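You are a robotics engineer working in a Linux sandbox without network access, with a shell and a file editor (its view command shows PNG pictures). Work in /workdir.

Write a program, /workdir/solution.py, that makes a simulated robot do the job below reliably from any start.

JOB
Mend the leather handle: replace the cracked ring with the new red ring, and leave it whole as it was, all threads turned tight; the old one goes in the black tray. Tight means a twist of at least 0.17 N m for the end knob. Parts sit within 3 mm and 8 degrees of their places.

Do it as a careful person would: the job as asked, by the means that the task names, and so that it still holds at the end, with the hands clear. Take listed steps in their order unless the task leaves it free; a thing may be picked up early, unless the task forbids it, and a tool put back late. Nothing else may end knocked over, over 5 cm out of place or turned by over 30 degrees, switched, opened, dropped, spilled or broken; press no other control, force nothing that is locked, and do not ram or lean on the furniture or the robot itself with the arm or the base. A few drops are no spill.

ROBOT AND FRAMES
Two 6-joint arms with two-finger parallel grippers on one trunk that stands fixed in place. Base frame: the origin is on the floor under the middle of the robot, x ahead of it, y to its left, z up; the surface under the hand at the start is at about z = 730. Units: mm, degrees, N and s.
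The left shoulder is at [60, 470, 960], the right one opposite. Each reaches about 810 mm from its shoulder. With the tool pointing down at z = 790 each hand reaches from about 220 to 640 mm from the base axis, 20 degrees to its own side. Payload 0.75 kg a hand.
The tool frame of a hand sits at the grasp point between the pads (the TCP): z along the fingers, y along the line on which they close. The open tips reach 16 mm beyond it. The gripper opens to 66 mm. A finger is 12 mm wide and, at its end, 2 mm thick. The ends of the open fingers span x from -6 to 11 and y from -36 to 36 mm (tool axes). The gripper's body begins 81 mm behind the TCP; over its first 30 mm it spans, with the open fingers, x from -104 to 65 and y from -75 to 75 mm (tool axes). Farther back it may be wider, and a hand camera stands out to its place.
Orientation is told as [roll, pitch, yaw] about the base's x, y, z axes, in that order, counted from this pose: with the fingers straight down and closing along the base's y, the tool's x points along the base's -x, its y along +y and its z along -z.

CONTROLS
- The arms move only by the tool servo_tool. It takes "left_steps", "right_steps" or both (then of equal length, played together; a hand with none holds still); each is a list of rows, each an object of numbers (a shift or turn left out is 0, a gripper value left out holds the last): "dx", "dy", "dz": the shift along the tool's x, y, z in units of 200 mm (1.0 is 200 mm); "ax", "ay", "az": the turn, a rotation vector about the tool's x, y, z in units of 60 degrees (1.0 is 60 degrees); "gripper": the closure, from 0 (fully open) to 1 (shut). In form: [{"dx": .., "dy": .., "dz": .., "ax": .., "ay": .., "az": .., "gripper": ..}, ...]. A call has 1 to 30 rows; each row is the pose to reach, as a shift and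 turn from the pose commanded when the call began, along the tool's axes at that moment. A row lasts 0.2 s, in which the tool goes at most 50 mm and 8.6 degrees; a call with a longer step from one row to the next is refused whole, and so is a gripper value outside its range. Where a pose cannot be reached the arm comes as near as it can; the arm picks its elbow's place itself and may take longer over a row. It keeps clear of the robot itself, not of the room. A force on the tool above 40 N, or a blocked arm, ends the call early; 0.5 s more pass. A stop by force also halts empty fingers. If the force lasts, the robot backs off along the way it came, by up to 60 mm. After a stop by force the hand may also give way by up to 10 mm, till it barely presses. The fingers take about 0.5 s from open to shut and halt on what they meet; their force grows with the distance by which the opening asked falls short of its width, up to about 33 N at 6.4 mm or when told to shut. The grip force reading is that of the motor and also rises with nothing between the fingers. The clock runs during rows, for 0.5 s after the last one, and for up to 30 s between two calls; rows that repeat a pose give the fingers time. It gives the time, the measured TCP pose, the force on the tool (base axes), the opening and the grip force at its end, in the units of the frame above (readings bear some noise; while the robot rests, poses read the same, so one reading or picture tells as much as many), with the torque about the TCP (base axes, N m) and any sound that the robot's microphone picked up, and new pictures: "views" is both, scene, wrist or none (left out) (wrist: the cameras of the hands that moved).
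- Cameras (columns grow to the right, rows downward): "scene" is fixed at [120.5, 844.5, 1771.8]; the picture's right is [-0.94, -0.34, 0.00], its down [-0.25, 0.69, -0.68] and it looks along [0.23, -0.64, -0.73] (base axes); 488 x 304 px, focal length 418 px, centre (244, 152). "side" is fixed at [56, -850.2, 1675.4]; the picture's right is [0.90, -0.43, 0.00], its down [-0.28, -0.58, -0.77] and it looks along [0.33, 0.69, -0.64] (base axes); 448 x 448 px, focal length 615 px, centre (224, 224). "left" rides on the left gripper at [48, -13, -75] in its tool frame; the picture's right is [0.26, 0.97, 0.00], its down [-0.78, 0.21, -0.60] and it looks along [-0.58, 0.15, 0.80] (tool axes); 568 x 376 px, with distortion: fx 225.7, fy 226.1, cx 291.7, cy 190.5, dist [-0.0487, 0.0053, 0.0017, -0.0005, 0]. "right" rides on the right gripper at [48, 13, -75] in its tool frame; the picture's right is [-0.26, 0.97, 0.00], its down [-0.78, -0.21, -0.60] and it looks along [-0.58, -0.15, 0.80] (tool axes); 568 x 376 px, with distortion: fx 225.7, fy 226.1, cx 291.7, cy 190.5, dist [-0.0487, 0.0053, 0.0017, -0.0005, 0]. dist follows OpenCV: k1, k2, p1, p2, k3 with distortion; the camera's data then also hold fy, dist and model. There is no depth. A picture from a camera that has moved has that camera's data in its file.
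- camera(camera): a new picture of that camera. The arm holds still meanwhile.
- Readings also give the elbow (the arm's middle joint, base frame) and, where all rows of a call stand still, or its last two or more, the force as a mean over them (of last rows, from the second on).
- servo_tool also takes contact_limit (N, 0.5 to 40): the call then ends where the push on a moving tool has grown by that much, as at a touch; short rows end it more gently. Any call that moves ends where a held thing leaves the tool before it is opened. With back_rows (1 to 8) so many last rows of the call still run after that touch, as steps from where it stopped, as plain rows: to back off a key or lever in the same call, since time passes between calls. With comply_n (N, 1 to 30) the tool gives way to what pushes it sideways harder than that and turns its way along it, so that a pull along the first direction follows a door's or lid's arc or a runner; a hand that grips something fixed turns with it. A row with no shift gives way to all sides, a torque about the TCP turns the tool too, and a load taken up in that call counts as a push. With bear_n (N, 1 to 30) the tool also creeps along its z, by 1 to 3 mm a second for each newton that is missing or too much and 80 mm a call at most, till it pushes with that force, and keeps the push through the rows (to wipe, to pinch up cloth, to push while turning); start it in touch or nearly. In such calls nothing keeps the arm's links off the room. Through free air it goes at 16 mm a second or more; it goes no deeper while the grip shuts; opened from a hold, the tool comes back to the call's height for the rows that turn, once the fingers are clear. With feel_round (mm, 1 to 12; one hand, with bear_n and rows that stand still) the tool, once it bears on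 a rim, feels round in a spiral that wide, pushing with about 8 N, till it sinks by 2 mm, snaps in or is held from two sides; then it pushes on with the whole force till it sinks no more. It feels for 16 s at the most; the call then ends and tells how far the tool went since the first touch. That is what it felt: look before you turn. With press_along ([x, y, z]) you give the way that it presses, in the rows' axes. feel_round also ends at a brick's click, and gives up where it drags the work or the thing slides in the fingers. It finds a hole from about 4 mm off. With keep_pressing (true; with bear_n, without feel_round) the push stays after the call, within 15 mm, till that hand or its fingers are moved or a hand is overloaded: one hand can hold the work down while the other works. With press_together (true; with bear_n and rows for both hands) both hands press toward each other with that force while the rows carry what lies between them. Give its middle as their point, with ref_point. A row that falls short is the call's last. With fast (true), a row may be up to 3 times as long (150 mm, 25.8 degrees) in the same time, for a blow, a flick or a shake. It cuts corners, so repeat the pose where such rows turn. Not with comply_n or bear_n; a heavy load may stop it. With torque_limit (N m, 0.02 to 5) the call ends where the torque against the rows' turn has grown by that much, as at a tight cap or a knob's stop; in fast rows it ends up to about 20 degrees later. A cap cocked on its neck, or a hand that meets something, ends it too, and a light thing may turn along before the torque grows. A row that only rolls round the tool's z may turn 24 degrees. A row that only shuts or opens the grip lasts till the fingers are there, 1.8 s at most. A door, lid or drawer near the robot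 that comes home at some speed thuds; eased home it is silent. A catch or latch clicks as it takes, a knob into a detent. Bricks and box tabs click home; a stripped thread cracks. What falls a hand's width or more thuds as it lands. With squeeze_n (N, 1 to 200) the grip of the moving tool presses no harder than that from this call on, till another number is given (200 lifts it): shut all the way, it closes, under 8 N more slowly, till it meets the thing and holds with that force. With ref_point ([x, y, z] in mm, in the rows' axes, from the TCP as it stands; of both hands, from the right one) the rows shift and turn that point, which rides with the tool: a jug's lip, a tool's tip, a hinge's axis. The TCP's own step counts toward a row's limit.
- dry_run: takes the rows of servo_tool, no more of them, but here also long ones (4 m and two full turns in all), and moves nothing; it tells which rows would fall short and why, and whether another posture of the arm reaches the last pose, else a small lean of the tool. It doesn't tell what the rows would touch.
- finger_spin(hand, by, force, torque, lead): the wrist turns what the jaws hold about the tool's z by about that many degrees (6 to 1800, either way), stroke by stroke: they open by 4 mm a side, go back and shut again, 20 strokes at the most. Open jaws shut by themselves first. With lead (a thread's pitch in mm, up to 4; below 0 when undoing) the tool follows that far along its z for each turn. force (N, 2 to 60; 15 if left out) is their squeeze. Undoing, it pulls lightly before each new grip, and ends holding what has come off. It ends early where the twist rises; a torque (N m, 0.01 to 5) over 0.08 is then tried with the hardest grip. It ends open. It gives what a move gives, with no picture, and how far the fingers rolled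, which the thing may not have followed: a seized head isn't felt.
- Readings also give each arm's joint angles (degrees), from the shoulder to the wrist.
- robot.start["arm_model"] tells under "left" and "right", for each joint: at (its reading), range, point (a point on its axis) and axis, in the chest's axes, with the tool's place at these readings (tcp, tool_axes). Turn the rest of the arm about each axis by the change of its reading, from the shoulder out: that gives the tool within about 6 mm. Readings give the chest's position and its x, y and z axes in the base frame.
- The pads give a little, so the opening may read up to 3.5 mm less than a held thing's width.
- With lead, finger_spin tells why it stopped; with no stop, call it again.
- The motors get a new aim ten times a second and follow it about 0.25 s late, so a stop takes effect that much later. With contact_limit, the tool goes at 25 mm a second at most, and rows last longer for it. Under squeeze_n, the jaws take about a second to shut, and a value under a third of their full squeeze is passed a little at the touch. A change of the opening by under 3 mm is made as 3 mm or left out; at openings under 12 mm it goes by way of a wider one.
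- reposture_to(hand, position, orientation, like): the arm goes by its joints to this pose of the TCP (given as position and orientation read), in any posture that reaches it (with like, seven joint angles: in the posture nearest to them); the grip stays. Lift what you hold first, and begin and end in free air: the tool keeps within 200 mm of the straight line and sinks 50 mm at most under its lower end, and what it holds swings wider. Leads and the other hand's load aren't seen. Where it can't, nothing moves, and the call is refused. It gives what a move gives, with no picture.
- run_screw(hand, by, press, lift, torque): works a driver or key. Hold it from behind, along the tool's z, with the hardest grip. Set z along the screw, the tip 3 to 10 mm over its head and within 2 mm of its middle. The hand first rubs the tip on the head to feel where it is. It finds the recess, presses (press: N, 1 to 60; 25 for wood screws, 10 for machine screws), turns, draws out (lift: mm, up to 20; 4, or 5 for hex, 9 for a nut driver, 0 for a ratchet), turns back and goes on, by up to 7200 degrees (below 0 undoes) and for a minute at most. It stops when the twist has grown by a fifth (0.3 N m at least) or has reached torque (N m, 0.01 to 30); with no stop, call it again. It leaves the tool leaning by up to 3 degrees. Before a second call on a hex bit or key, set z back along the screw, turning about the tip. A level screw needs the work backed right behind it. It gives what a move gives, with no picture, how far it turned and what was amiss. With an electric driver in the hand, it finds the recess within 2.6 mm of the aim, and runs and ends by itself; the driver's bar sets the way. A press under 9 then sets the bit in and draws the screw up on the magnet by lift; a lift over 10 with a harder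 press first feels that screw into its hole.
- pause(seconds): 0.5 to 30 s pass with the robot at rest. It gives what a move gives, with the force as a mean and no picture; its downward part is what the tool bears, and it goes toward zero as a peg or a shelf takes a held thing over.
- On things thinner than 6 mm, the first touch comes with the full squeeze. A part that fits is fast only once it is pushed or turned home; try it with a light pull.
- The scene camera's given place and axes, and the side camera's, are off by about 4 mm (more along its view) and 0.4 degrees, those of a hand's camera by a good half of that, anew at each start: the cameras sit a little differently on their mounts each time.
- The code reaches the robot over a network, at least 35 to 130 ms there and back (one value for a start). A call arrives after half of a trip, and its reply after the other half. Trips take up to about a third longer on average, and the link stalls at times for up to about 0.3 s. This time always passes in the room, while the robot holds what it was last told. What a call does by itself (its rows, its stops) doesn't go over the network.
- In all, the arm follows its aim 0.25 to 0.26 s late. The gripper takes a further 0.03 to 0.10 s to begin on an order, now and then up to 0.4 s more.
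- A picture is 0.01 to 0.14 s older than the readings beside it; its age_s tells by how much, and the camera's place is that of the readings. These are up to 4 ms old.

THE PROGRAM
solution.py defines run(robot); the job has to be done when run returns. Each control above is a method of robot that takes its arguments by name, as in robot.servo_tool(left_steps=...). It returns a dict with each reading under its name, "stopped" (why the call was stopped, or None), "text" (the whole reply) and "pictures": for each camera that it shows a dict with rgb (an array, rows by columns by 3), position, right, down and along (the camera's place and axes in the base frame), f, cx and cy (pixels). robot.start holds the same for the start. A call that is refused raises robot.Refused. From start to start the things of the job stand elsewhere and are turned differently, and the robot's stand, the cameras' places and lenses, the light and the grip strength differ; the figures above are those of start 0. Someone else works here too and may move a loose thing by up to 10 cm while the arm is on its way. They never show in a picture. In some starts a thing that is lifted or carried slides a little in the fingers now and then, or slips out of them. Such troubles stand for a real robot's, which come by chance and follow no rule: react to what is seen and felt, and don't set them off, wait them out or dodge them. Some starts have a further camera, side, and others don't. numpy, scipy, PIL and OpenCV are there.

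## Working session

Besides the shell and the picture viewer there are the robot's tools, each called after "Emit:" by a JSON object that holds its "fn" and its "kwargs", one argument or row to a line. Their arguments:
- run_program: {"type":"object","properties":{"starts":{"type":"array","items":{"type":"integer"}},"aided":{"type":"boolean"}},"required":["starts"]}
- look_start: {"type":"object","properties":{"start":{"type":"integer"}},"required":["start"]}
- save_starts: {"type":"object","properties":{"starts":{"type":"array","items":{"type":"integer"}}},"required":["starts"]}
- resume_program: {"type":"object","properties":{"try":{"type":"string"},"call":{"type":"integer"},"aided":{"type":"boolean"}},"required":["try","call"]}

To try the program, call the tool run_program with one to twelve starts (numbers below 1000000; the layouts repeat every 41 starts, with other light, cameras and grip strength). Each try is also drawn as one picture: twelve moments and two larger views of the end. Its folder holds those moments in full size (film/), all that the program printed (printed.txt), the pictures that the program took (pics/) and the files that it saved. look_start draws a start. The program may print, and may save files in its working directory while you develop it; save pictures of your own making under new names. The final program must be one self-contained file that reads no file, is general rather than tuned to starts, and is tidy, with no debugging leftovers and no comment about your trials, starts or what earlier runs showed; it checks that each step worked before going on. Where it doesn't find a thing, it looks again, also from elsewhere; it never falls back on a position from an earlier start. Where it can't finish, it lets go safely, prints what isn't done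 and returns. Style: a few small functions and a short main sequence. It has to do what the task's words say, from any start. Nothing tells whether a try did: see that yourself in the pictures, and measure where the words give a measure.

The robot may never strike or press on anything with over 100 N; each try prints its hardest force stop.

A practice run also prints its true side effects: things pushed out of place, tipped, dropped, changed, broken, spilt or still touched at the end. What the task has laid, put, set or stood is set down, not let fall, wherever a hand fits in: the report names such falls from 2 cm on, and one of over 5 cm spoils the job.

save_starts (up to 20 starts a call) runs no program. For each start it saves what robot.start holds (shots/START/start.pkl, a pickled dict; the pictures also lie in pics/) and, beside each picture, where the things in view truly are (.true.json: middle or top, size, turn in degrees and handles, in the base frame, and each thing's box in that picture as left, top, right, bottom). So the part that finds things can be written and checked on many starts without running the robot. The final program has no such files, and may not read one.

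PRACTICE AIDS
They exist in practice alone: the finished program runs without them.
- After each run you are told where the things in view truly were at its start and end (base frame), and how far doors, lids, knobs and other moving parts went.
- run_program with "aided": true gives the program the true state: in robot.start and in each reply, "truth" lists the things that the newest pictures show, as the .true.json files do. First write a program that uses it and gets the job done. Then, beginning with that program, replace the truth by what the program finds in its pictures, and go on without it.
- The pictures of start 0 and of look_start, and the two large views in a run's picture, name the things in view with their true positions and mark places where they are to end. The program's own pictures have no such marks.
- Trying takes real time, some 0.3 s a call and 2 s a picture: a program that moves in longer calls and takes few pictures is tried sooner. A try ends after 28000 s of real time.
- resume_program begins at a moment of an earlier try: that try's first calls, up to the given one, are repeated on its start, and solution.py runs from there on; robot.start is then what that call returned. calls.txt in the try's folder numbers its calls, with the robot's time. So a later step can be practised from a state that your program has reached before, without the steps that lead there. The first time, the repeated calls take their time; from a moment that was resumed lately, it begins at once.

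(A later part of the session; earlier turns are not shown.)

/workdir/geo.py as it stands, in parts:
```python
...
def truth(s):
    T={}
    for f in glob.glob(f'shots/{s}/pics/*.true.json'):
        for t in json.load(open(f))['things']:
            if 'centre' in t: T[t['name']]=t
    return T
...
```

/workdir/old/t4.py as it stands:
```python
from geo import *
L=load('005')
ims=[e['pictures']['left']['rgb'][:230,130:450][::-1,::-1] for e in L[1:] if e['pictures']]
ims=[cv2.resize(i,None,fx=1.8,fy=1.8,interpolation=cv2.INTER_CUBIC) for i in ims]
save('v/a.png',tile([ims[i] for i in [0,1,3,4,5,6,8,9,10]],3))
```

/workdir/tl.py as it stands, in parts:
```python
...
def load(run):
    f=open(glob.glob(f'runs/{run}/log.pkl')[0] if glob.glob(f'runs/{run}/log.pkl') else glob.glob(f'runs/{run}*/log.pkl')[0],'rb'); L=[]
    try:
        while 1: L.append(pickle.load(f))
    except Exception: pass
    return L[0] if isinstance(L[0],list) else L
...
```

```bash
cd /workdir && cat p3.py
```

```text
# ---------------------------------------------------------------- the bench: what lies where

OPEN, SHUT = 42, 12
POSTS = {"left": (480, 190), "right": (-430, -130)}  # where each hand overlooks the table; it rests at the first
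HAND = np.array([[(-11, -31, -2), (12, 31, 18)], [(-19, -46, 18), (25, 46, 50)],
                 [(-28, -78, 50), (38, 78, 80)], [(-88, -88, 75), (120, 88, 400)]])  # boxes, with a margin


def post(y):
    return posed((260, y, TABLE + 380), 0, 10)


def clearance(pose, obstacles):
    local = apply(inv(pose), obstacles)[:, None]
    return np.maximum(HAND[:, 0] - local, local - HAND[:, 1]).max(2).min()


def inside(pose, place, length, width):
    return pose is not None and np.all(np.abs(apply(inv(pose), place)[:2]) < (length / 2, width / 2))


class Bench:
    def __init__(self, robot):
        self.left, self.right = Arm(robot, "left"), Arm(robot, "right")
        brass, cream = (0.26, 0.85), (0.04, 0.08)
        self.knob = Part("knob", 180, brass, 11.8, 22)
        self.lug = Part("lug", 172, brass, 11.3, 8, 0.6, hold=5)
        self.stack = [self.lug, Part("ferrule", 162, (0.02, 0.04), 13.3, 10, 1.9, hold=5), Part("brown ring", 148, (0.3, 0.12)),
                      Part("upper cream ring", 134, cream), Part("green ring", 120, (-0.2, 0.12)), Part("lower cream ring", 106, cream)]
        self.cracked = Part("cracked ring", 92, (0.25, 0.03), hold=9.5)
        self.red = Part("red ring", 92, (0.87, -0.05), hold=9.5)
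        self.parts = [self.knob, *self.stack, self.cracked, self.red]
        self.overviews, self.vice, self.spares, self.bin = [], None, None, None
        self.lean = self.swing = self.facing = self.undone = 0

    def use(self, arm):
        """Send the other arm out of the way."""
        other = self.right if arm is self.left else self.left
        rest = post(POSTS[other.side][0])
        if steps(other.pose, rest, 50, 15) > 1:
            other.travel(rest, 12, width=66)
        return arm

    def rod(self, height):
        return self.vice[:3, 3] + height * UP

    def survey(self):
        """Look the table over, calibrate both arms on the handle, and find the trays and the red ring."""
        self.overviews = []
        for arm in (self.left, self.right):
            for y in POSTS[arm.side]:
                self.use(arm).travel(post(y), 12, width=66)
                if not calibrate_mount(arm.look()):
                    raise Trouble(f"the {arm.side} camera does not show the fingertips")
                self.overviews.append(arm.look())
            if arm is self.left:
                self.find_vice()
                self.calibrate(arm, [(30, 245, 0), (10, 218, 50), (0, 218, 0), (10, 218, -50), (55, 215, 0), (55, 165, 0)], 30)
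            else:
                self.calibrate(arm, [(230, 260, 0), (200, 200, 0)], 0.02)
        self.plan_strokes()
        reds = [found for view in self.overviews[:2] for found in peaks(view.chart() @ (1, -1, 0), 10, 30, 0.15)]
        reds = [(strength, place) for strength, place in reds if 100 < norm(place - self.rod(0)) < 500]
        if reds:
            self.red.pose = frame(max(reds, key=lambda found: found[0])[1] + 4 * UP)
            self.spares = self.sight_tray(self.overviews[:2], self.red.pose[:3, 3] - 4 * UP)
        self.bin = self.sight_bin(self.overviews[2:])
        note('survey', self.vice[:3, 3], heading(self.vice[:3, 0]), [p if p is None else (p[:3, 3], int(heading(p[:3, 0]))) for p in (self.red.pose, self.spares, self.bin)], self.lean, self.swing)  # DEV

    def face_handle(self, arm, back, height, turned=0):
        """Look at the handle from that far short of it, leaning no more than the reach needs."""
        yaw = arm.bearing(self.rod(0))
        for extra in range(0, 200, 40):
            place = apply(posed(self.rod(height), yaw), -(back + extra) * AHEAD)
            for pose in (posed(place, yaw + turned, lean) for lean in range(0, 31, 6)):
                if arm.reaches(pose) and arm.reaches(aloft(pose)):
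                    arm.travel(pose, width=66)
                    return arm.look()
        raise Trouble("the handle is out of reach")

    def find_vice(self):
        greens = [place for view in self.overviews for _, place in peaks(view.chart() @ (-1, 1, 0), 45, 100, 0.07)]
        for place in sorted(greens, key=lambda place: norm(place[:2] - (400, 150)))[:5]:
            self.vice = frame(place)
            view = self.face_handle(self.left, 40, 290)
            _, pose = view.best(FOOT, [posed(place, yaw) for yaw in range(0, 180, 4)], 45)
            score, pose = max((sight_handle(view, pose @ posed(0, yaw), 25) for yaw in (0, 180)), key=lambda found: found[0])
            note('vice', place, round(score, 2), pose[:3, 3])  # DEV
            if score > 0.45:
                self.vice = calibrate_joints(self.left, [(view, inv(view.camera) @ pose)], posed(place, heading(pose[:3, 0])), 100)
                return
        raise Trouble("the handle in its vice was not found")

    def calibrate(self, arm, stands, doubt):
        sights = []
        for stand in stands:
            view = self.face_handle(arm, *stand)
            score, pose = sight_handle(view, view.match(FOOT, self.vice, 40)[1], 20)
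            note('sight', arm.side, round(score, 2), apply(pose, 190 * UP) - self.rod(190), angles(pose @ inv(self.vice)))  # DEV
            if score > 0.45:
                sights.append((view, inv(view.camera) @ pose))
                self.vice = calibrate_joints(arm, sights, self.vice, doubt)
        note('offsets', arm.offset, [(apply(v.camera @ s, 190 * UP) - self.rod(190)).round(1).tolist() for v, s in sights])  # DEV
        if len(sights) < len(stands) - 2:
            raise Trouble("the handle is not seen clearly")

    def plan_strokes(self):
        """Choose the least lean at which the left hand can work on the handle, and its swing to either side."""
        self.facing = self.left.bearing(self.rod(0))
        for self.lean, self.swing in ((0, 110), (8, 90), (14, 70), (20, 62), (25, 50)):
            places = [(self.rod(222), self.swing), (apply(posed(self.rod(222), self.facing), 22 * AHEAD), 0)]
            if all(self.left.reaches(posed(place, self.facing + side * yaw, self.lean)) for place, yaw in places for side in (-1, 1)):
                return
        raise Trouble("the handle is out of reach")

    def sight_tray(self, views, place):
        score, pose = max((view.best([(TRAY, [])], [posed(place, yaw) for yaw in range(0, 180, 5)], 30) for view in views), key=lambda found: found[0])
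        note('tray', round(score, 2), pose[:3, 3])  # DEV
        return pose if score > 0.3 else None

    def sight_bin(self, views):
        """The black tray's pose, if these pictures show it."""
        darks = [(strength, place, view) for view in views for strength, place in peaks(-view.chart().mean(2), 40, 100, 0.3)
                 if norm(place - self.rod(0)) > 110 and place[0] > 240]
        for _, place, view in sorted(darks, key=lambda found: -found[0])[:3]:
            pose = self.sight_tray([view], place)
            if pose is not None and view.match([(TRAY, [])], pose)[0] > 0.6:
                return pose
        return None

    def floor(self, place):
        """The height of whatever a part at that place lies on."""
        trays = any(inside(tray, place, 115, 95) for tray in (self.spares, self.bin))
        return TABLE + (15.6 if inside(self.vice, place, 130, 100) else 4 if trays else 0)

    def obstacles(self, part):
        """Points on everything that the hand has to keep clear of while it deals with the part."""
        plate, x, y = box(np.linspace(-1, 1, 13), np.linspace(-1, 1, 11), [1]), *self.vice[:2, 3]
        points = [apply(self.vice, shape) for shape in (
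            plate * (65, 50, 16), plate[::3] * (25, 25, 46), plate[::3] * (24, 14, 36) + 40 * LEFT,
            lathe([(14, z) for z in range(50, 201, 15)], count=8), EYE[::24] + 172 * UP)]
        points += [apply(tray, plate[np.abs(plate[:, :2]).max(1) == 1] * (58, 48, 14)) for tray in (self.spares, self.bin) if tray is not None]
        points += [apply(other.pose, shape[::7]) for other in self.parts if other is not part and other.pose is not None for shape, _ in other.model]
        points += [box([x + 140 + 0.35 * z], y + np.arange(-330, 291, 20), [TABLE + z]) for z in range(10, 270, 40)]  # room for the leaflet
        return np.vstack(points + [box([195], range(-500, 800, 25), [TABLE + 103])])  # the robot's own stand

    def best_grip(self, arm, part, pose, least=-14):
        """The clearest grip in reach on the part at that pose, or None."""
        obstacles = self.obstacles(part)
        grips = part.grips(pose, arm.bearing(pose[:3, 3]), self.lean * (arm is self.left))
        for room, grip in sorted(((min(clearance(grip, obstacles), 0), grip) for grip in grips), key=lambda found: -found[0]):
            if room >= least and arm.reaches(grip) and arm.reaches(aloft(grip)):
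                return grip
        return None

    def sight_part(self, arm, part, guess, fallen, span=30):
        """Look at a loose part from close by; its pose, or None if it is not there."""
        view = arm.look()
        score, pose = view.match(part.model, guess, span)
        if fallen or score < 0.35 or norm((pose - guess)[:3, 3]) > 12:
            found = []
            for height in {self.floor(place) for place in part.middle(guess) + lathe([(12, 0)], count=8)}:
                place = np.r_[part.middle(guess)[:2], height]
                flat = [part.resting(place, yaw) for yaw in range(0, 360, 8 if part is self.lug else 360)]
                tipped = [part.resting(place, yaw, 90) for yaw in range(0, 360, 12)]
                for poses, odds in ((flat, 0.1 if part.name in ("ferrule", "lug") else 0.02), (tipped, 0)):
                    score, pose = view.best(part.model, poses, span)
                    found.append((score + odds, pose))
            pose = max(found, key=lambda found: found[0])[1]
        doubt = 1.5 if arm is self.left and not fallen else 6
        pose = view.fit(part.model, pose, frame(part.middle(pose)), np.array([6, 6, doubt, 0.3, 0.3, 10]))
        return pose if part.shows(view, pose) else None

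    def approach(self, arm, part, guess, fallen=False):
        """Hover over where the part should lie, with that arm if it can, and note its pose. Give the arm, or None."""
        for arm in (arm, self.right if arm is self.left else self.left):
            grip = self.best_grip(arm, part, guess)
            if grip is not None:
                self.use(arm).travel(raised(grip, 45 if fallen else 32), width=OPEN)
                part.pose = self.sight_part(arm, part, guess, fallen, 45)
                return None if part.pose is None else arm
        return None

    def search(self, part):
        """Find a part that has gone astray by what has changed on the table since the survey."""
        part.pose = None
        known = [part.middle(other.pose) for other in self.parts if other.pose is not None]
        if self.lug.pose is not None:
            known.append(apply(self.lug.pose, EYE.mean(0)))
        for views in (self.overviews[1::-1], self.overviews[2:]):
            leads = []
            for before in views:
                self.use(before.arm).travel(before.hand, 1.5, width=66)
                view = before.arm.look()
                view.blind |= view.mask([STEM, DOME + 180 * UP, EYE + 172 * UP], self.vice)
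                chart = view.chart()
                change = chart - before.chart()
                field = chart @ (1, -1, 0) if part is self.red else np.abs(change.mean(2)) + norm(np.diff(change), axis=2)
                leads += [(strength, place) for strength, place in peaks(field, 10, 26, 0.04)
                          if norm(place[:2] - view.hand[:2, 3]) < 450 and all(norm((place - spot)[:2]) > 22 for spot in known)]
            tried = []
            note('leads', part.name, [(round(float(s), 2), p[:2].tolist()) for s, p in sorted(leads, key=lambda found: -found[0])[:6]])  # DEV
            for _, place in sorted(leads, key=lambda found: -found[0]):
                if len(tried) < 4 and all(norm(place - spot) > 20 for spot in tried):
                    tried.append(place)
                    if self.approach(self.left, part, frame([*place[:2], self.floor(place)]), fallen=True):
                        if all(norm(part.middle(part.pose) - spot) > 15 for spot in known):
                            return
                        part.pose = None
        raise Trouble(f"the {part.name} was not found")


# ---------------------------------------------------------------- handling loose parts

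def clasp(arm, part, pose):
    """Shut the fingers on a part at that pose; tell whether they have it."""
    arm.grip(SHUT)
    if arm.width > 2 * part.radius + 1.5:
        arm.grip(SHUT)
    note('clasp', part.name, arm.width, (inv(arm.pose) @ pose)[:3, 3])  # DEV
    if not -5 < arm.width - 2 * part.radius < 3:
        return False
    part.pose, part.held, arm.load = None, inv(arm.pose) @ pose, part
    part.held[1, 3] -= part.middle(part.held)[1]
    return True


def inspect(view, part):
    """Measure how the part sits in the fingers."""
    hand = view.hand
    expected, about = hand @ part.held, hand @ frame(3 * UP)
    start = view.match(part.model, expected, 18)[1]
    pose = view.fit(part.model, expected, about, np.array([6, 2, 5, 0.5, 10, 15]), (4, 3, 2, 1.5), start)
    note('inspect', part.name, part.held[:3, 3], (inv(hand) @ pose)[:3, 3], angles(inv(expected) @ pose), round(view.match(part.model, pose)[0], 2))  # DEV
    if abs((part.middle(pose) - part.middle(expected))[2]) < 3 and tilt(inv(expected) @ pose) < 8:
        pose = view.fit(part.model, expected, about, np.array([6, 2, 0.4, 0.1, 0.1, 15]), start=start)
    if view.match(part.model, pose)[0] > 0.3:
        part.held = inv(hand) @ pose


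def set_down(bench, arm, part, place, yaw):
    """Lower the held part until it rests at the place, let go, and see where it lies."""
    arm.travel(part.carried(place + 14 * UP, yaw))
    if not arm.press(22) and not arm.press(12):
        raise Trouble(f"the {part.name} met nothing to rest on")
    pose = arm.pose @ part.held
    note('down', part.name, pose[:3, 3] - place, arm.push)  # DEV
    arm.grip(OPEN)
    arm.settle(raised(arm.pose, 32), 4)
    part.pose = bench.sight_part(arm, part, pose, tilt(pose) > 15)
    if part.pose is None:
        raise Trouble(f"the {part.name} is not where it was set down")


def free_spot(bench, arm, part, taker):
    """A bare place near the handle, and a yaw, where the arm can set the part down and the taker can pick it up."""
    obstacles, (x, y, _) = bench.obstacles(part), bench.rod(0)
    places = box(np.arange(max(285, x - 190), x + 90, 15), np.arange(y - 300, y + 560, 15), [TABLE])
    for place in sorted(places, key=lambda place: norm(place - bench.rod(0) - (0, 200 if taker is bench.left else 0, 0))):
        if norm((obstacles - place)[:, :2], axis=1).min() < 44 or bench.floor(place) > TABLE:
            continue
        for yaw in arm.bearing(place) + np.array([0, 30, -30, 60, -60, 90, -90]):
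            pose = part.carried(place, yaw)
            if clearance(pose, obstacles) > 5 and arm.reaches(pose) and arm.reaches(aloft(pose)):
                standing = posed(place, heading((pose @ part.held)[:3, 0]))
                grip = bench.best_grip(taker, part, standing, 0)
                if grip is not None and (taker is bench.right or rod_yaw(bench, part, inv(grip) @ standing) is not None):
                    return place, yaw
                if part is not bench.lug:
                    break
    raise Trouble(f"there is no room to set the {part.name} down")


def park(bench, arm, part):
    set_down(bench, arm, part, *free_spot(bench, arm, part, bench.right if part is bench.cracked else bench.left))


def pick_up(bench, arm, part):
    """Pick a loose part up, with that arm if it can; give the arm that holds it."""
    helper = part.pose is not None and bench.approach(arm, part, part.pose)
    if not helper:
        bench.search(part)
        helper = bench.approach(arm, part, part.pose)
    for _ in range(3):
        grip = bench.best_grip(helper, part, part.pose) if helper and part.pose is not None else None
        if grip is None:
            raise Trouble(f"the {part.name} cannot be taken where it lies")
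        if steps(helper.pose, grip, 2, 25) < 1:
            break
        if steps(aloft(helper.pose), aloft(grip), 8, 15) > 1:
            helper.travel(raised(grip, 25))
        helper.settle(grip, 1.2)
        part.pose = bench.sight_part(helper, part, part.pose, False, 12)
    if part.pose is None or not clasp(helper, part, part.pose):
        raise Trouble(f"the fingers missed the {part.name}")
    return helper


def fetch(bench, arm, part):
    """End with the part upright in that arm's hand, setting it down in between as often as that takes."""
    for _ in range(4):
        helper = pick_up(bench, arm, part)
        if helper is arm and (arm is bench.right or rod_yaw(bench, part, part.held) is not None):
            return
        park(bench, helper, part)
    raise Trouble(f"the {part.name} could not be taken upright")


# ---------------------------------------------------------------- working on the rod

def rod_yaw(bench, part, held):
    """The hand's yaw for putting a part that is held like this on the rod; None if that grip will not do."""
    lean = np.degrees(np.arctan2(held[0, 2], held[2, 2]))
    yaw = bench.facing
    if part is bench.lug:
        yaw = heading(bench.vice[:3, 0]) - heading((posed(0, 0, lean) @ held)[:3, 0])
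    return yaw if -8 < lean < 30 and bench.left.reaches(posed(bench.rod(210), yaw, lean + 1)) else None


def lug_yaw(bench):
    """Which way the lug's eye points while the lug is on the rod."""
    view, eye = bench.face_handle(bench.left, 10, 222), bench.lug.model[-2:]
    score, pose = view.best(eye, [posed(bench.rod(172), yaw) for yaw in range(0, 360, 5)], 3)
    note('lug yaw', round(score, 2), wrap(heading(apply(pose, EYE.mean(0)) - bench.rod(0)) - heading(bench.vice[:3, 0])))  # DEV
    return heading(apply(pose, EYE.mean(0)) - bench.rod(0)) if score > 0.4 else None


def grip_on_rod(bench, part, yaw=None, rise=0.0):
    """Grip the part at its place on the rod; tell whether it is there."""
    arm, pose = bench.use(bench.left), frame(bench.rod(part.seat + rise))
    yaw = bench.facing if yaw is None else yaw
    if part is bench.lug:
        eye = lug_yaw(bench)
        if eye is None:
            return False
        across = wrap(2 * (eye - yaw)) / 2
        pose, yaw = pose @ posed(0, eye), yaw + across - np.clip(across, -22, 22)
    grip = part.grip(pose, yaw, bench.lean)
    if steps(aloft(arm.pose), aloft(grip), 5, 10) > 1:
        arm.travel(aloft(grip), width=OPEN)
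    arm.settle(grip, 1.2, width=OPEN)
    if clasp(arm, part, pose):
        return True
    arm.grip(OPEN)
    return False


def lift_off(bench, part):
    arm = bench.left
    arm.move(aloft(arm.pose), 14, free=False)
    park(bench, arm, part)


def sight_rod(bench, view, bare):
    """Where the rod's tip is; bare is the height from which the rod is uncovered."""
    rod = [(lathe([(3, bare), (3, ROD_TOP - 1), (2.2, ROD_TOP)]), [lathe([(3, bare)])])]
    score, start = view.match(rod, bench.vice, 7)
    pose = view.fit(rod, bench.vice, frame(bench.rod(ROD_TOP)), np.array([1, 1, 0.05, 0.3, 0.3, 0.05]), (2, 1.5), start)
    note('rod', round(score, 2), round(view.match(FOOT, bench.vice, 2)[0], 2), apply(pose, ROD_TOP * UP) - bench.rod(ROD_TOP))  # DEV
    return apply(pose if score > 0.4 else bench.vice, ROD_TOP * UP)


def thread(bench, part):
    """Bring the held part's bore over the rod's tip and ease it on."""
    arm = bench.left
    for shift in (0, 1.2, -1.2):
        yaw = rod_yaw(bench, part, part.held)
        if yaw is not None:
            arm.travel(part.carried(apply(posed(bench.rod(ROD_TOP + 10), yaw), 20 * AHEAD), yaw), 2.5)
            view = arm.look()
            inspect(view, part)
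            yaw = rod_yaw(bench, part, part.held)
        if yaw is None:
            raise Trouble(f"the {part.name} has shifted in the fingers")
        tip = apply(posed(sight_rod(bench, view, part.seat), yaw), shift * AHEAD)
        arm.settle(part.carried(tip + 4 * UP, yaw), 0.6)
        arm.look()  # DEV
        arm.press(14)
        note('thread', part.name, (arm.pose @ part.held)[:3, 3] - tip, arm.push)  # DEV
        if (arm.pose @ part.held)[2, 3] > tip[2] - 3:
            arm.feel(3)
            note('felt', part.name, (arm.pose @ part.held)[:3, 3] - tip, arm.push, extra(arm.reply))  # DEV
        if (arm.pose @ part.held)[2, 3] < tip[2] - 3:
            return
        arm.move(raised(arm.pose, 12), 6)
    raise Trouble(f"the {part.name} does not go onto the rod")


def seat(bench, part, rise=0.0):
    """Slide the held part down the rod until it rests, and let go."""
    arm, height = bench.left, TABLE + part.seat + rise
    if (arm.pose @ part.held)[2, 3] > height + 5:
        arm.move(part.carried(bench.rod(part.seat + rise + 3), heading(arm.pose[:3, 0])), 12, free=False)
    arm.press(9)
    gap = (arm.pose @ part.held)[2, 3] - height
    note('seat', part.name, round(gap, 1), arm.push)  # DEV
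    if gap > 6:
        raise Trouble(f"the {part.name} sticks above its place")
    arm.grip(OPEN)


def stroke(bench, way, pace, **options):
    """Take the knob at one end of the swing and turn it toward the other; way is 1 to undo and -1 to do up."""
    arm, knob = bench.left, bench.knob
    first, last = bench.facing - way * bench.swing, bench.facing + way * bench.swing
    rise = np.clip(bench.undone / 360, 0, THREAD)
    if norm(arm.pose[:2, 3] - bench.vice[:2, 3]) < 8:
        arm.move(knob.grip(frame(bench.rod(knob.seat + rise + 4)), first, bench.lean), swing=22, width=OPEN)
    if not grip_on_rod(bench, knob, first, rise):
        return False
    lead = way * bench.swing / 180 - (way < 0)
    arm.move(raised(knob.grip(arm.pose @ knob.held, last, bench.lean), lead), swing=pace, free=False, **options)
    bench.undone += wrap(heading(arm.pose[:3, 0]) - bench.facing) + way * bench.swing
    note('stroke', int(bench.undone), arm.reply['left_ft_torque'][2], arm.reply['left_contact_force'], arm.stopped)  # DEV
    return True


def comes_off(arm):
    """Pull lightly at the held knob; tell whether it follows."""
    for _ in range(2):
        before = arm.pose
        arm.move(raised(before, 6), 6, free=False)
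        note('pull', round((arm.pose - before)[2, 3], 1), arm.push)  # DEV
        if (arm.pose - before)[2, 3] < 3:
            return False
    return True


def twist(arm):
    return arm.reply[arm.side + "_ft_torque"][2]


def tighten(bench, idle):
    """Turn the held knob on in small steps; tell whether its twist has risen well above the idle one."""
    arm, knob, last = bench.left, bench.knob, idle
    for _ in range(12):
        if (twist(arm) + last) / 2 > idle + TIGHT:
            return True
        last, yaw = twist(arm), heading(arm.pose[:3, 0]) - 5
        if wrap(yaw - bench.facing) < -bench.swing - 10:
            break
        arm.move(posed(arm.pose[:3, 3], yaw, bench.lean), free=False)
        bench.undone -= 5
        note('tighten', int(bench.undone), twist(arm), idle)  # DEV
    return False


# ---------------------------------------------------------------- the steps of the job

THREAD = 6.0  # length of the knob's thread, of 1 mm pitch
TIGHT = 0.24  # N m


def unscrew(bench, knob):
    while bench.undone < 360 * (THREAD + 4):
        if not stroke(bench, 1, 16):
            return bench.search(knob)
        if bench.undone > 360 * (THREAD - 2) and comes_off(bench.left):
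            return lift_off(bench, knob)
        bench.left.grip(OPEN)
    raise Trouble("the knob does not come off")


def take_off(bench, part):
    if part.pose is not None:
        return
    if grip_on_rod(bench, part):
        lift_off(bench, part)
    else:
        bench.search(part)


def discard(bench, part):
    arm = bench.right
    fetch(bench, arm, part)
    for height in (200, 90):
        if bench.bin is None:
            views = []
            for y in POSTS[arm.side]:
                arm.travel(post(y), 12)
                views.append(arm.look())
            bench.bin = bench.sight_bin(views)
        if bench.bin is None:
            raise Trouble("the black tray was not found")
        place = bench.bin[:3, 3] + 4 * UP
        yaws = [yaw for yaw in arm.bearing(place) + np.array([0, -30, 30, -60, 60, -90, 90]) if arm.reaches(part.carried(place, yaw)) and arm.reaches(aloft(part.carried(place, yaw)))]
        yaw = max(yaws or [arm.bearing(place)], key=lambda yaw: min(clearance(part.carried(place, yaw), bench.obstacles(part)), 0))
        arm.travel(part.carried(place + height * UP, yaw))
        bench.bin = bench.sight_bin([arm.look()])
    if bench.bin is None:
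        raise Trouble("the black tray is not where it was")
    set_down(bench, arm, part, bench.bin[:3, 3] + 4 * UP, yaw)
    arm.travel(aloft(arm.pose), 12, width=66)
    bench.bin = bench.sight_bin([arm.look()])
    if not inside(bench.bin, part.middle(part.pose), 100, 80):
        raise Trouble("the cracked ring is not in the black tray")


def put_on(bench, part):
    rise = THREAD * (part is bench.knob)
    if part.pose is None and grip_on_rod(bench, part, rise=rise):
        bench.left.move(raised(bench.left.pose, 3), free=False)
    else:
        fetch(bench, bench.left, part)
        thread(bench, part)
    seat(bench, part, rise)


def align(bench, lug):
    arm = bench.left
    for _ in range(5):
        eye = lug_yaw(bench)
        if eye is None:
            raise Trouble("the lug's eye is not seen")
        error = wrap(heading(bench.vice[:3, 0]) - eye)
        if abs(error) < 4:
            return
        if grip_on_rod(bench, lug):
            yaw = np.clip(wrap(heading(arm.pose[:3, 0]) - bench.facing) + error, -bench.swing, bench.swing)
            arm.move(posed(arm.pose[:3, 3], bench.facing + yaw, bench.lean), free=False)
            arm.grip(OPEN)
    raise Trouble("the lug does not point the way it did")


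def screw_on(bench, knob):
    arm, twists = bench.left, []
    put_on(bench, knob)
    bench.undone = 360 * THREAD
    while bench.undone > -360 * 3:
        near = bench.undone < 360 + 2 * bench.swing
        if not (stroke(bench, -1, 8, torque_limit=0.15) if near else stroke(bench, -1, 16)):
            raise Trouble("the knob has left the rod")
        if not near:
            twists.append(twist(arm))
            if len(twists) == 4 and comes_off(arm):
                raise Trouble("the knob has not caught its thread")
        elif (arm.stopped or twist(arm) > np.median(twists) + 0.1) and tighten(bench, np.median(twists)):
            return arm.grip(OPEN)
        arm.grip(OPEN)
    raise Trouble("the knob does not get tight")


def let_go(bench):
    """Set down whatever is held, and open the hands."""
    for arm in (bench.left, bench.right):
        if arm.load:
            arm.move(aloft(arm.pose), 14, free=False)
            inspect(arm.look(), arm.load)
            park(bench, arm, arm.load)
        if arm.width < OPEN - 4:
            arm.grip(OPEN)


def attempt(bench, step, *parts):
    """Do a step, starting it afresh after any trouble."""
    for tries_left in range(5, -1, -1):
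        try:
            let_go(bench)
            note('STEP', step.__name__, [p.name for p in parts], bench.left.reply['time'])  # DEV
            return step(bench, *parts)
        except Trouble as trouble:
            say('trouble', step.__name__, [p.name for p in parts], trouble); note('TROUBLE', trouble)  # DEV
            if not tries_left:
                raise


def run(robot):
    bench = Bench(robot)
    plan = [(Bench.survey,), (unscrew, bench.knob)]
    plan += [(take_off, part) for part in [*bench.stack, bench.cracked]]
    plan += [(discard, bench.cracked)]
    plan += [(put_on, part) for part in [bench.red, *bench.stack[::-1]]]
    plan += [(align, bench.lug), (screw_on, bench.knob)]
    try:
        while plan:
            attempt(bench, *plan[0])
            plan.pop(0)
    except (Trouble, robot.Refused) as trouble:
        print(f"Stopped, as {trouble}. Not done:", len(plan))
    bench.use(bench.left)
    bench.use(bench.right)
```

```bash
cd /workdir && cat dev.py tl.py geo.py; ls runs; ls old
```

```text
# ---- development wrapper ----
import pickle, sys, traceback, time
np.set_printoptions(precision=1, suppress=True, linewidth=200)
LOG = []
class Spy:
    def __init__(s, robot): s.r = robot; s.start = robot.start; s.Refused = robot.Refused; s.f = open('log.pkl', 'wb'); s.keep(dict(robot.start, call='start', where=''))
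    def keep(s, e): LOG.append(e); pickle.dump(e, s.f); s.f.flush()
    def __getattr__(s, name):
        def call(**kw):
            r = getattr(s.r, name)(**kw)
            f = sys._getframe(1); w = []; st = {}
            while f and f.f_code.co_name != 'run':
                w.append(f.f_code.co_name); a = f.f_locals.get('self')
                if isinstance(a, Arm) and 'side' not in st: st.update(side=a.side, offset=np.copy(a.offset), mount=a.mount.copy(), sag=a.sag.copy(), joints=a.joints.copy(), width=a.width, load=a.load and a.load.name, aim=a.aim.copy())
                if f.f_code.co_name == 'play' and 'path' in f.f_locals: st['goal'] = f.f_locals['path'][-1]
                p = f.f_locals.get('part')
                if p is not None and 'part' not in st and hasattr(p, 'name'): st['part'] = {k: np.copy(v) if isinstance(v, np.ndarray) else v for k, v in vars(p).items() if k in ('name', 'pose', 'held', 'seat')}
                if hasattr(a, 'vice') and a.vice is not None: st['vice'] = a.vice.copy()
                f = f.f_back
            s.keep(dict(r, call=name, args=kw, where='<'.join(w), wall=time.time(), cpu=time.process_time(), **st)); return r
        return call
def things(r): return {x['name']: x for x in r.get('truth', []) if 'centre' in x}
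def extra(r): return [l for l in r['text'].split('\n') if not l.startswith(('time','left_','right_','chest','left joints','right joints'))]
def say(*a): print(f'[{len(LOG) - 1}]', *a)
def note(*a): print(f'[{len(LOG) - 1}]', *a, file=open('notes.txt', 'a'))
_main = globals().get('main') or run
def run(robot):
    try: _main(Spy(robot))
    except Exception: print(traceback.format_exc()[-900:])
import sys,pickle,glob,numpy as np,cv2,os
exec(''.join(open(f).read() for f in ('p1.py','p2.py','p3.py') if os.path.exists(f)))
from geo import tile,save,truth
np.set_printoptions(precision=1,suppress=True,linewidth=220)
def load(run):
    f=open(glob.glob(f'runs/{run}/log.pkl')[0] if glob.glob(f'runs/{run}/log.pkl') else glob.glob(f'runs/{run}*/log.pkl')[0],'rb'); L=[]
    try:
        while 1: L.append(pickle.load(f))
    except Exception: pass
    return L[0] if isinstance(L[0],list) else L
class Fake:
    def __init__(s,L): s.start=L[0]
def extra(r): return [l for l in r['text'].split('\n') if not l.startswith(('time','left_','right_','chest','left joints','right joints'))]
def view(L,i):
    e=L[i]; side=list(e['pictures'])[0]; a=Arm(Fake(L),side)
    a.read(next(x for x in L[i::-1] if side+'_position' in x))
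    if 'offset' in e:
        a.offset=e['offset']; a.mount=e['mount'] if 'sag' in e else inv(TIPS)@e['mount']
    return View(a,e['pictures'][side])
def draw(v,items=(),crop=(150,0,430,230),s=2,text=''):
    im=cv2.resize(np.uint8(np.clip(v.rgb*np.where(v.blind,1.0,1)[...,None],0,255))[crop[1]:crop[3],crop[0]:crop[2]],None,fx=s,fy=s,interpolation=cv2.INTER_CUBIC)
    for model,pose in items:
        for u in (v.project(v.outline(model,pose)[0],pose)-crop[:2]+.5)*s-.5: cv2.circle(im,tuple(np.int32(u*16)),8,(0,255,255),-1,cv2.LINE_AA,4)
    im=im[::-1,::-1].copy(); cv2.putText(im,text,(3,14),0,.5,(255,255,0)); return im
def show(L,idx,crop=(150,0,430,230),s=2,cols=3,f='v/a.png'):
    save(f,tile([draw(view(L,i),(),crop,s,f"{i} {L[i]['where'][5:30]}") for i in idx],cols))
if __name__=='__main__':
    L=load(sys.argv[1]); A={s:Arm(Fake(L),s) for s in('left','right')}
    if sys.argv[2]=='show':
        idx=[i for i,e in enumerate(L) if i and e['pictures']]; show(L,eval(sys.argv[3]),*eval(sys.argv[4]) if len(sys.argv)>4 else [])
        sys.exit()
    for i in range(int(sys.argv[2]),min(len(L),int(sys.argv[3])+1)):
        e=L[i]
        if 'left_position' not in e: print(i,e['where'][:30]); continue
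        s=e.get('side','left'); a=A[s]; a.read(e); a.offset=e.get('offset',a.offset); o=[]
        if 'goal' in e: o=['err',(a.pose-a.forward(e['goal']))[:3,3]]
        print(i,s[0],int(e['time']),e['where'].replace('send<','').replace('play<','')[:22],a.pose[:3,3],round(heading(a.pose[:3,0])),*o,'F',np.round(e[s+'_contact_force']).astype(int),e[s+'_ft_torque'][2],'w',a.width,*[x[:70] for x in extra(e)])
import numpy as np, cv2, pickle, json, glob
from scipy.spatial.transform import Rotation as Rot
R0=np.diag([-1.,1,-1])
def rot(rpy): return Rot.from_euler('xyz',rpy,degrees=True).as_matrix()@R0
def KD(p):
    K=np.array([[p['f'],0,p['cx']],[0,p.get('fy',p['f']),p['cy']],[0,0,1.]])
    return K,np.array(p.get('dist',np.zeros(5)),float)
def axes(p):
    A=np.array([p['right'],p['down'],p['along']]).T
    u,_,v=np.linalg.svd(A); return u@v
def projc(p,c):
    K,D=KD(p)
    x=c[...,0]/c[...,2]; y=c[...,1]/c[...,2]; r=x*x+y*y
    g=1+D[0]*r+D[1]*r*r+D[4]*r**3
    u=x*g+2*D[2]*x*y+D[3]*(r+2*x*x); v=y*g+D[2]*(r+2*y*y)+2*D[3]*x*y
    return np.stack([K[0,0]*u+K[0,2],K[1,1]*v+K[1,2]],-1)
def proj(p,X,R=None,t=None):
    R=axes(p) if R is None else R; t=np.array(p['position']) if t is None else t
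    return projc(p,(np.asarray(X,float)-t)@R)
def top(p,z,x0,x1,y0,y1,res,R=None,t=None):
    xs=np.arange(x1,x0,-res); ys=np.arange(y1,y0,-res)
    X=np.stack([*np.meshgrid(xs,ys,indexing='ij'),np.full((len(xs),len(ys)),z)],-1)
    uv=proj(p,X,R,t).astype(np.float32)
    return cv2.remap(p['rgb'],uv[...,0],uv[...,1],cv2.INTER_CUBIC)
def truth(s):
    T={}
    for f in glob.glob(f'shots/{s}/pics/*.true.json'):
        for t in json.load(open(f))['things']:
            if 'centre' in t: T[t['name']]=t
    return T
def tile(ims,cols):
    h=max(i.shape[0] for i in ims); w=max(i.shape[1] for i in ims)
    rows=(len(ims)+cols-1)//cols
    M=np.zeros((rows*h,cols*w,3),np.uint8)
    for k,i in enumerate(ims): M[k//cols*h:k//cols*h+i.shape[0],k%cols*w:k%cols*w+i.shape[1]]=i
    return M
def save(f,im): cv2.imwrite(f,im[...,::-1])
def load(run):
    L=pickle.load(open(glob.glob(f'runs/{run}*/log.pkl')[0],'rb')); out=[]
    for e in L:
        out.append(dict({k:v for k,v in (out[-1] if out else {}).items() if k!='pictures'},**e))
    return out
np.set_printoptions(precision=1,suppress=True,linewidth=200)
003_start0
004_start7
005_start4
006_start13
006_start20
007_start13
008_start13
008_start4
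008_start7
009_start13
010_start13
010_start20
011_start13
ba.py
base.py
core.py
dev.py
e2.py
e3.py
e4.py
e5.py
e6.py
e7.py
fing.py
fit0.py
fit1.py
kin.py
lag.py
summ.py
t1.py
t2.py
t3.py
t4.py
t5.py
t6.py
t7.py
t8.py
tl.py
```

```bash
cd /workdir && python3 -c "
from geo import *
for k,v in truth(0).items(): print(k,v)
"
cat > t5.py <<'EOF'
import tl,time,pickle
from tl import *
tl.note=lambda *a:None
for s in range(40):
    L=[pickle.load(open(f'shots/{s}/start.pkl','rb'))]; T=truth(s)
    print(s,list(T)) if s==0 else None
    break
EOF
python3 t5.py; cat t4.py | head -50
```

```text
handle vice {'name': 'handle vice', 'centre': [486.0, 67.0, 825.0], 'size': [130.0, 102.0, 191.0], 'yaw': -98.0, 'tilt': 0, 'foot_top_z': [730.0, 921.0], 'box': [183, 107, 255, 176]}
brown ring {'name': 'brown ring', 'centre': [485.0, 67.0, 885.0], 'size': [26.0, 25.0, 14.0], 'yaw': -98.0, 'tilt': 0, 'foot_top_z': [878.0, 892.0], 'box': [195, 181, 200, 191]}
cream ring {'name': 'cream ring', 'centre': [485.0, 67.0, 871.0], 'size': [26.0, 25.0, 14.0], 'yaw': -98.0, 'tilt': 0, 'foot_top_z': [864.0, 878.0], 'box': [198, 175, 203, 187]}
red ring {'name': 'red ring', 'centre': [439.0, 333.0, 741.0], 'size': [26.0, 25.0, 14.0], 'yaw': -68.0, 'tilt': 0, 'foot_top_z': [734.0, 748.0], 'box': [342, 152, 356, 165]}
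green ring {'name': 'green ring', 'centre': [485.0, 67.0, 857.0], 'size': [26.0, 25.0, 14.0], 'yaw': -98.0, 'tilt': 0, 'foot_top_z': [850.0, 864.0], 'box': [201, 171, 206, 182]}
ferrule {'name': 'ferrule', 'centre': [485.0, 67.0, 897.0], 'size': [28.0, 26.0, 10.0], 'yaw': -98.0, 'tilt': 0, 'foot_top_z': [892.0, 902.0], 'box': [193, 186, 197, 199]}
strap lug {'name': 'strap lug', 'centre': [483.0, 57.0, 906.0], 'size': [45.0, 23.0, 8.0], 'yaw': -98.0, 'tilt': 0, 'foot_top_z': [902.0, 910.0]}
end knob {'name': 'end knob', 'centre': [485.0, 67.0, 921.0], 'size': [23.0, 22.0, 22.0], 'yaw': -98.0, 'tilt': 0, 'foot_top_z': [910.0, 932.0], 'box': [183, 195, 192, 210]}
cracked ring {'name': 'cracked ring', 'centre': [485.0, 67.0, 829.0], 'size': [26.0, 25.0, 14.0], 'yaw': -98.0, 'tilt': 0, 'foot_top_z': [822.0, 836.0], 'box': [206, 161, 210, 172]}
black tray {'name': 'black tray', 'centre': [471.0, -238.0, 737.0], 'size': [120.0, 100.0, 14.0], 'yaw': -87.0, 'tilt': 0, 'foot_top_z': [730.0, 744.0], 'box': [-2, 53, 92, 130]}
spares tray {'name': 'spares tray', 'centre': [439.0, 333.0, 737.0], 'size': [120.0, 100.0, 14.0], 'yaw': -68.0, 'tilt': 0, 'foot_top_z': [730.0, 744.0], 'box': [319, 132, 381, 182]}
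0 ['handle vice', 'brown ring', 'cream ring', 'red ring', 'green ring', 'ferrule', 'strap lug', 'end knob', 'cracked ring', 'black tray', 'spares tray']
from tl import *
import tl; tl.note=print
L=load('009')
P=dict(knob=Part('knob',180,0,11.8,22),lug=Part('lug',172,0,11.3,8,.6),ferrule=Part('ferrule',162,0,13.3,10,1.9),ring=Part('ring',0,0))
ims=[]
for i,n,xy,z in [(95,'knob',(430,560),0),(97,'knob',(430,560),0),(117,'lug',(370,560),0),(119,'lug',(370,560),0),(165,'ferrule',(370,500),0),(167,'ferrule',(370,500),0),(188,'ring',(430,270),14),(214,'ring',(365,275),0),(238,'ring',(305,265),0),(216,'ring',(345,383),4)]:
    v=view(L,i); p=P[n]; s,q=v.match(p.model,posed([*xy,730+z],20),15)
    f=v.fit(p.model,q,raised(q,p.height/2),[10,10,10,1,1,10]); print(i,round(s,2),'lying',round(v.best(p.model,[p.resting(q[:3,3],y,90) for y in range(0,360,15)],15)[0],2),'bare',round(v.match(p.model,frame([-25,25,0])@q,10)[0],2),end=' '); p.shows(v,f)
    ims.append(draw(v,[(p.model,f)],(230,50,350,190),3))
for i,n,h in [(88,'knob',4),(110,'lug',2),(157,'ferrule',1),(206,'ring',4),(231,'ring',4),(253,'ring',6.5)]:
    v=view(L,i); p=P[n]; 
    g=v.hand@frame(-h*UP); s,q=v.match(p.model,g,15)
    f=v.fit(p.model,g,v.hand@frame(3*UP),[4,1,3,1,4,10],start=q); r=inv(v.hand)@f; print(i,n,r[:3,3],angles(r),end=' '); p.shows(v,f)
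vice=posed([355.8,107.5,730.1],-90)
for i in (4,6,8,11,13):
    v=view(L,i); v.arm.offset=L[100]['offset']; v.arm.mount=view(L,102).arm.mount; s,p=sight_handle(v,frame([8,-9,4])@vice); print(i,round(s,2),sight_handle(v,vice@posed(0,180))[0],[round(v.tint(apply(p, spots)) @ (0.5, 0.5, -1),2) for spots in (lathe([(7, 191)]), lathe([(6.5, 176)], (23.9, 0)))])
```

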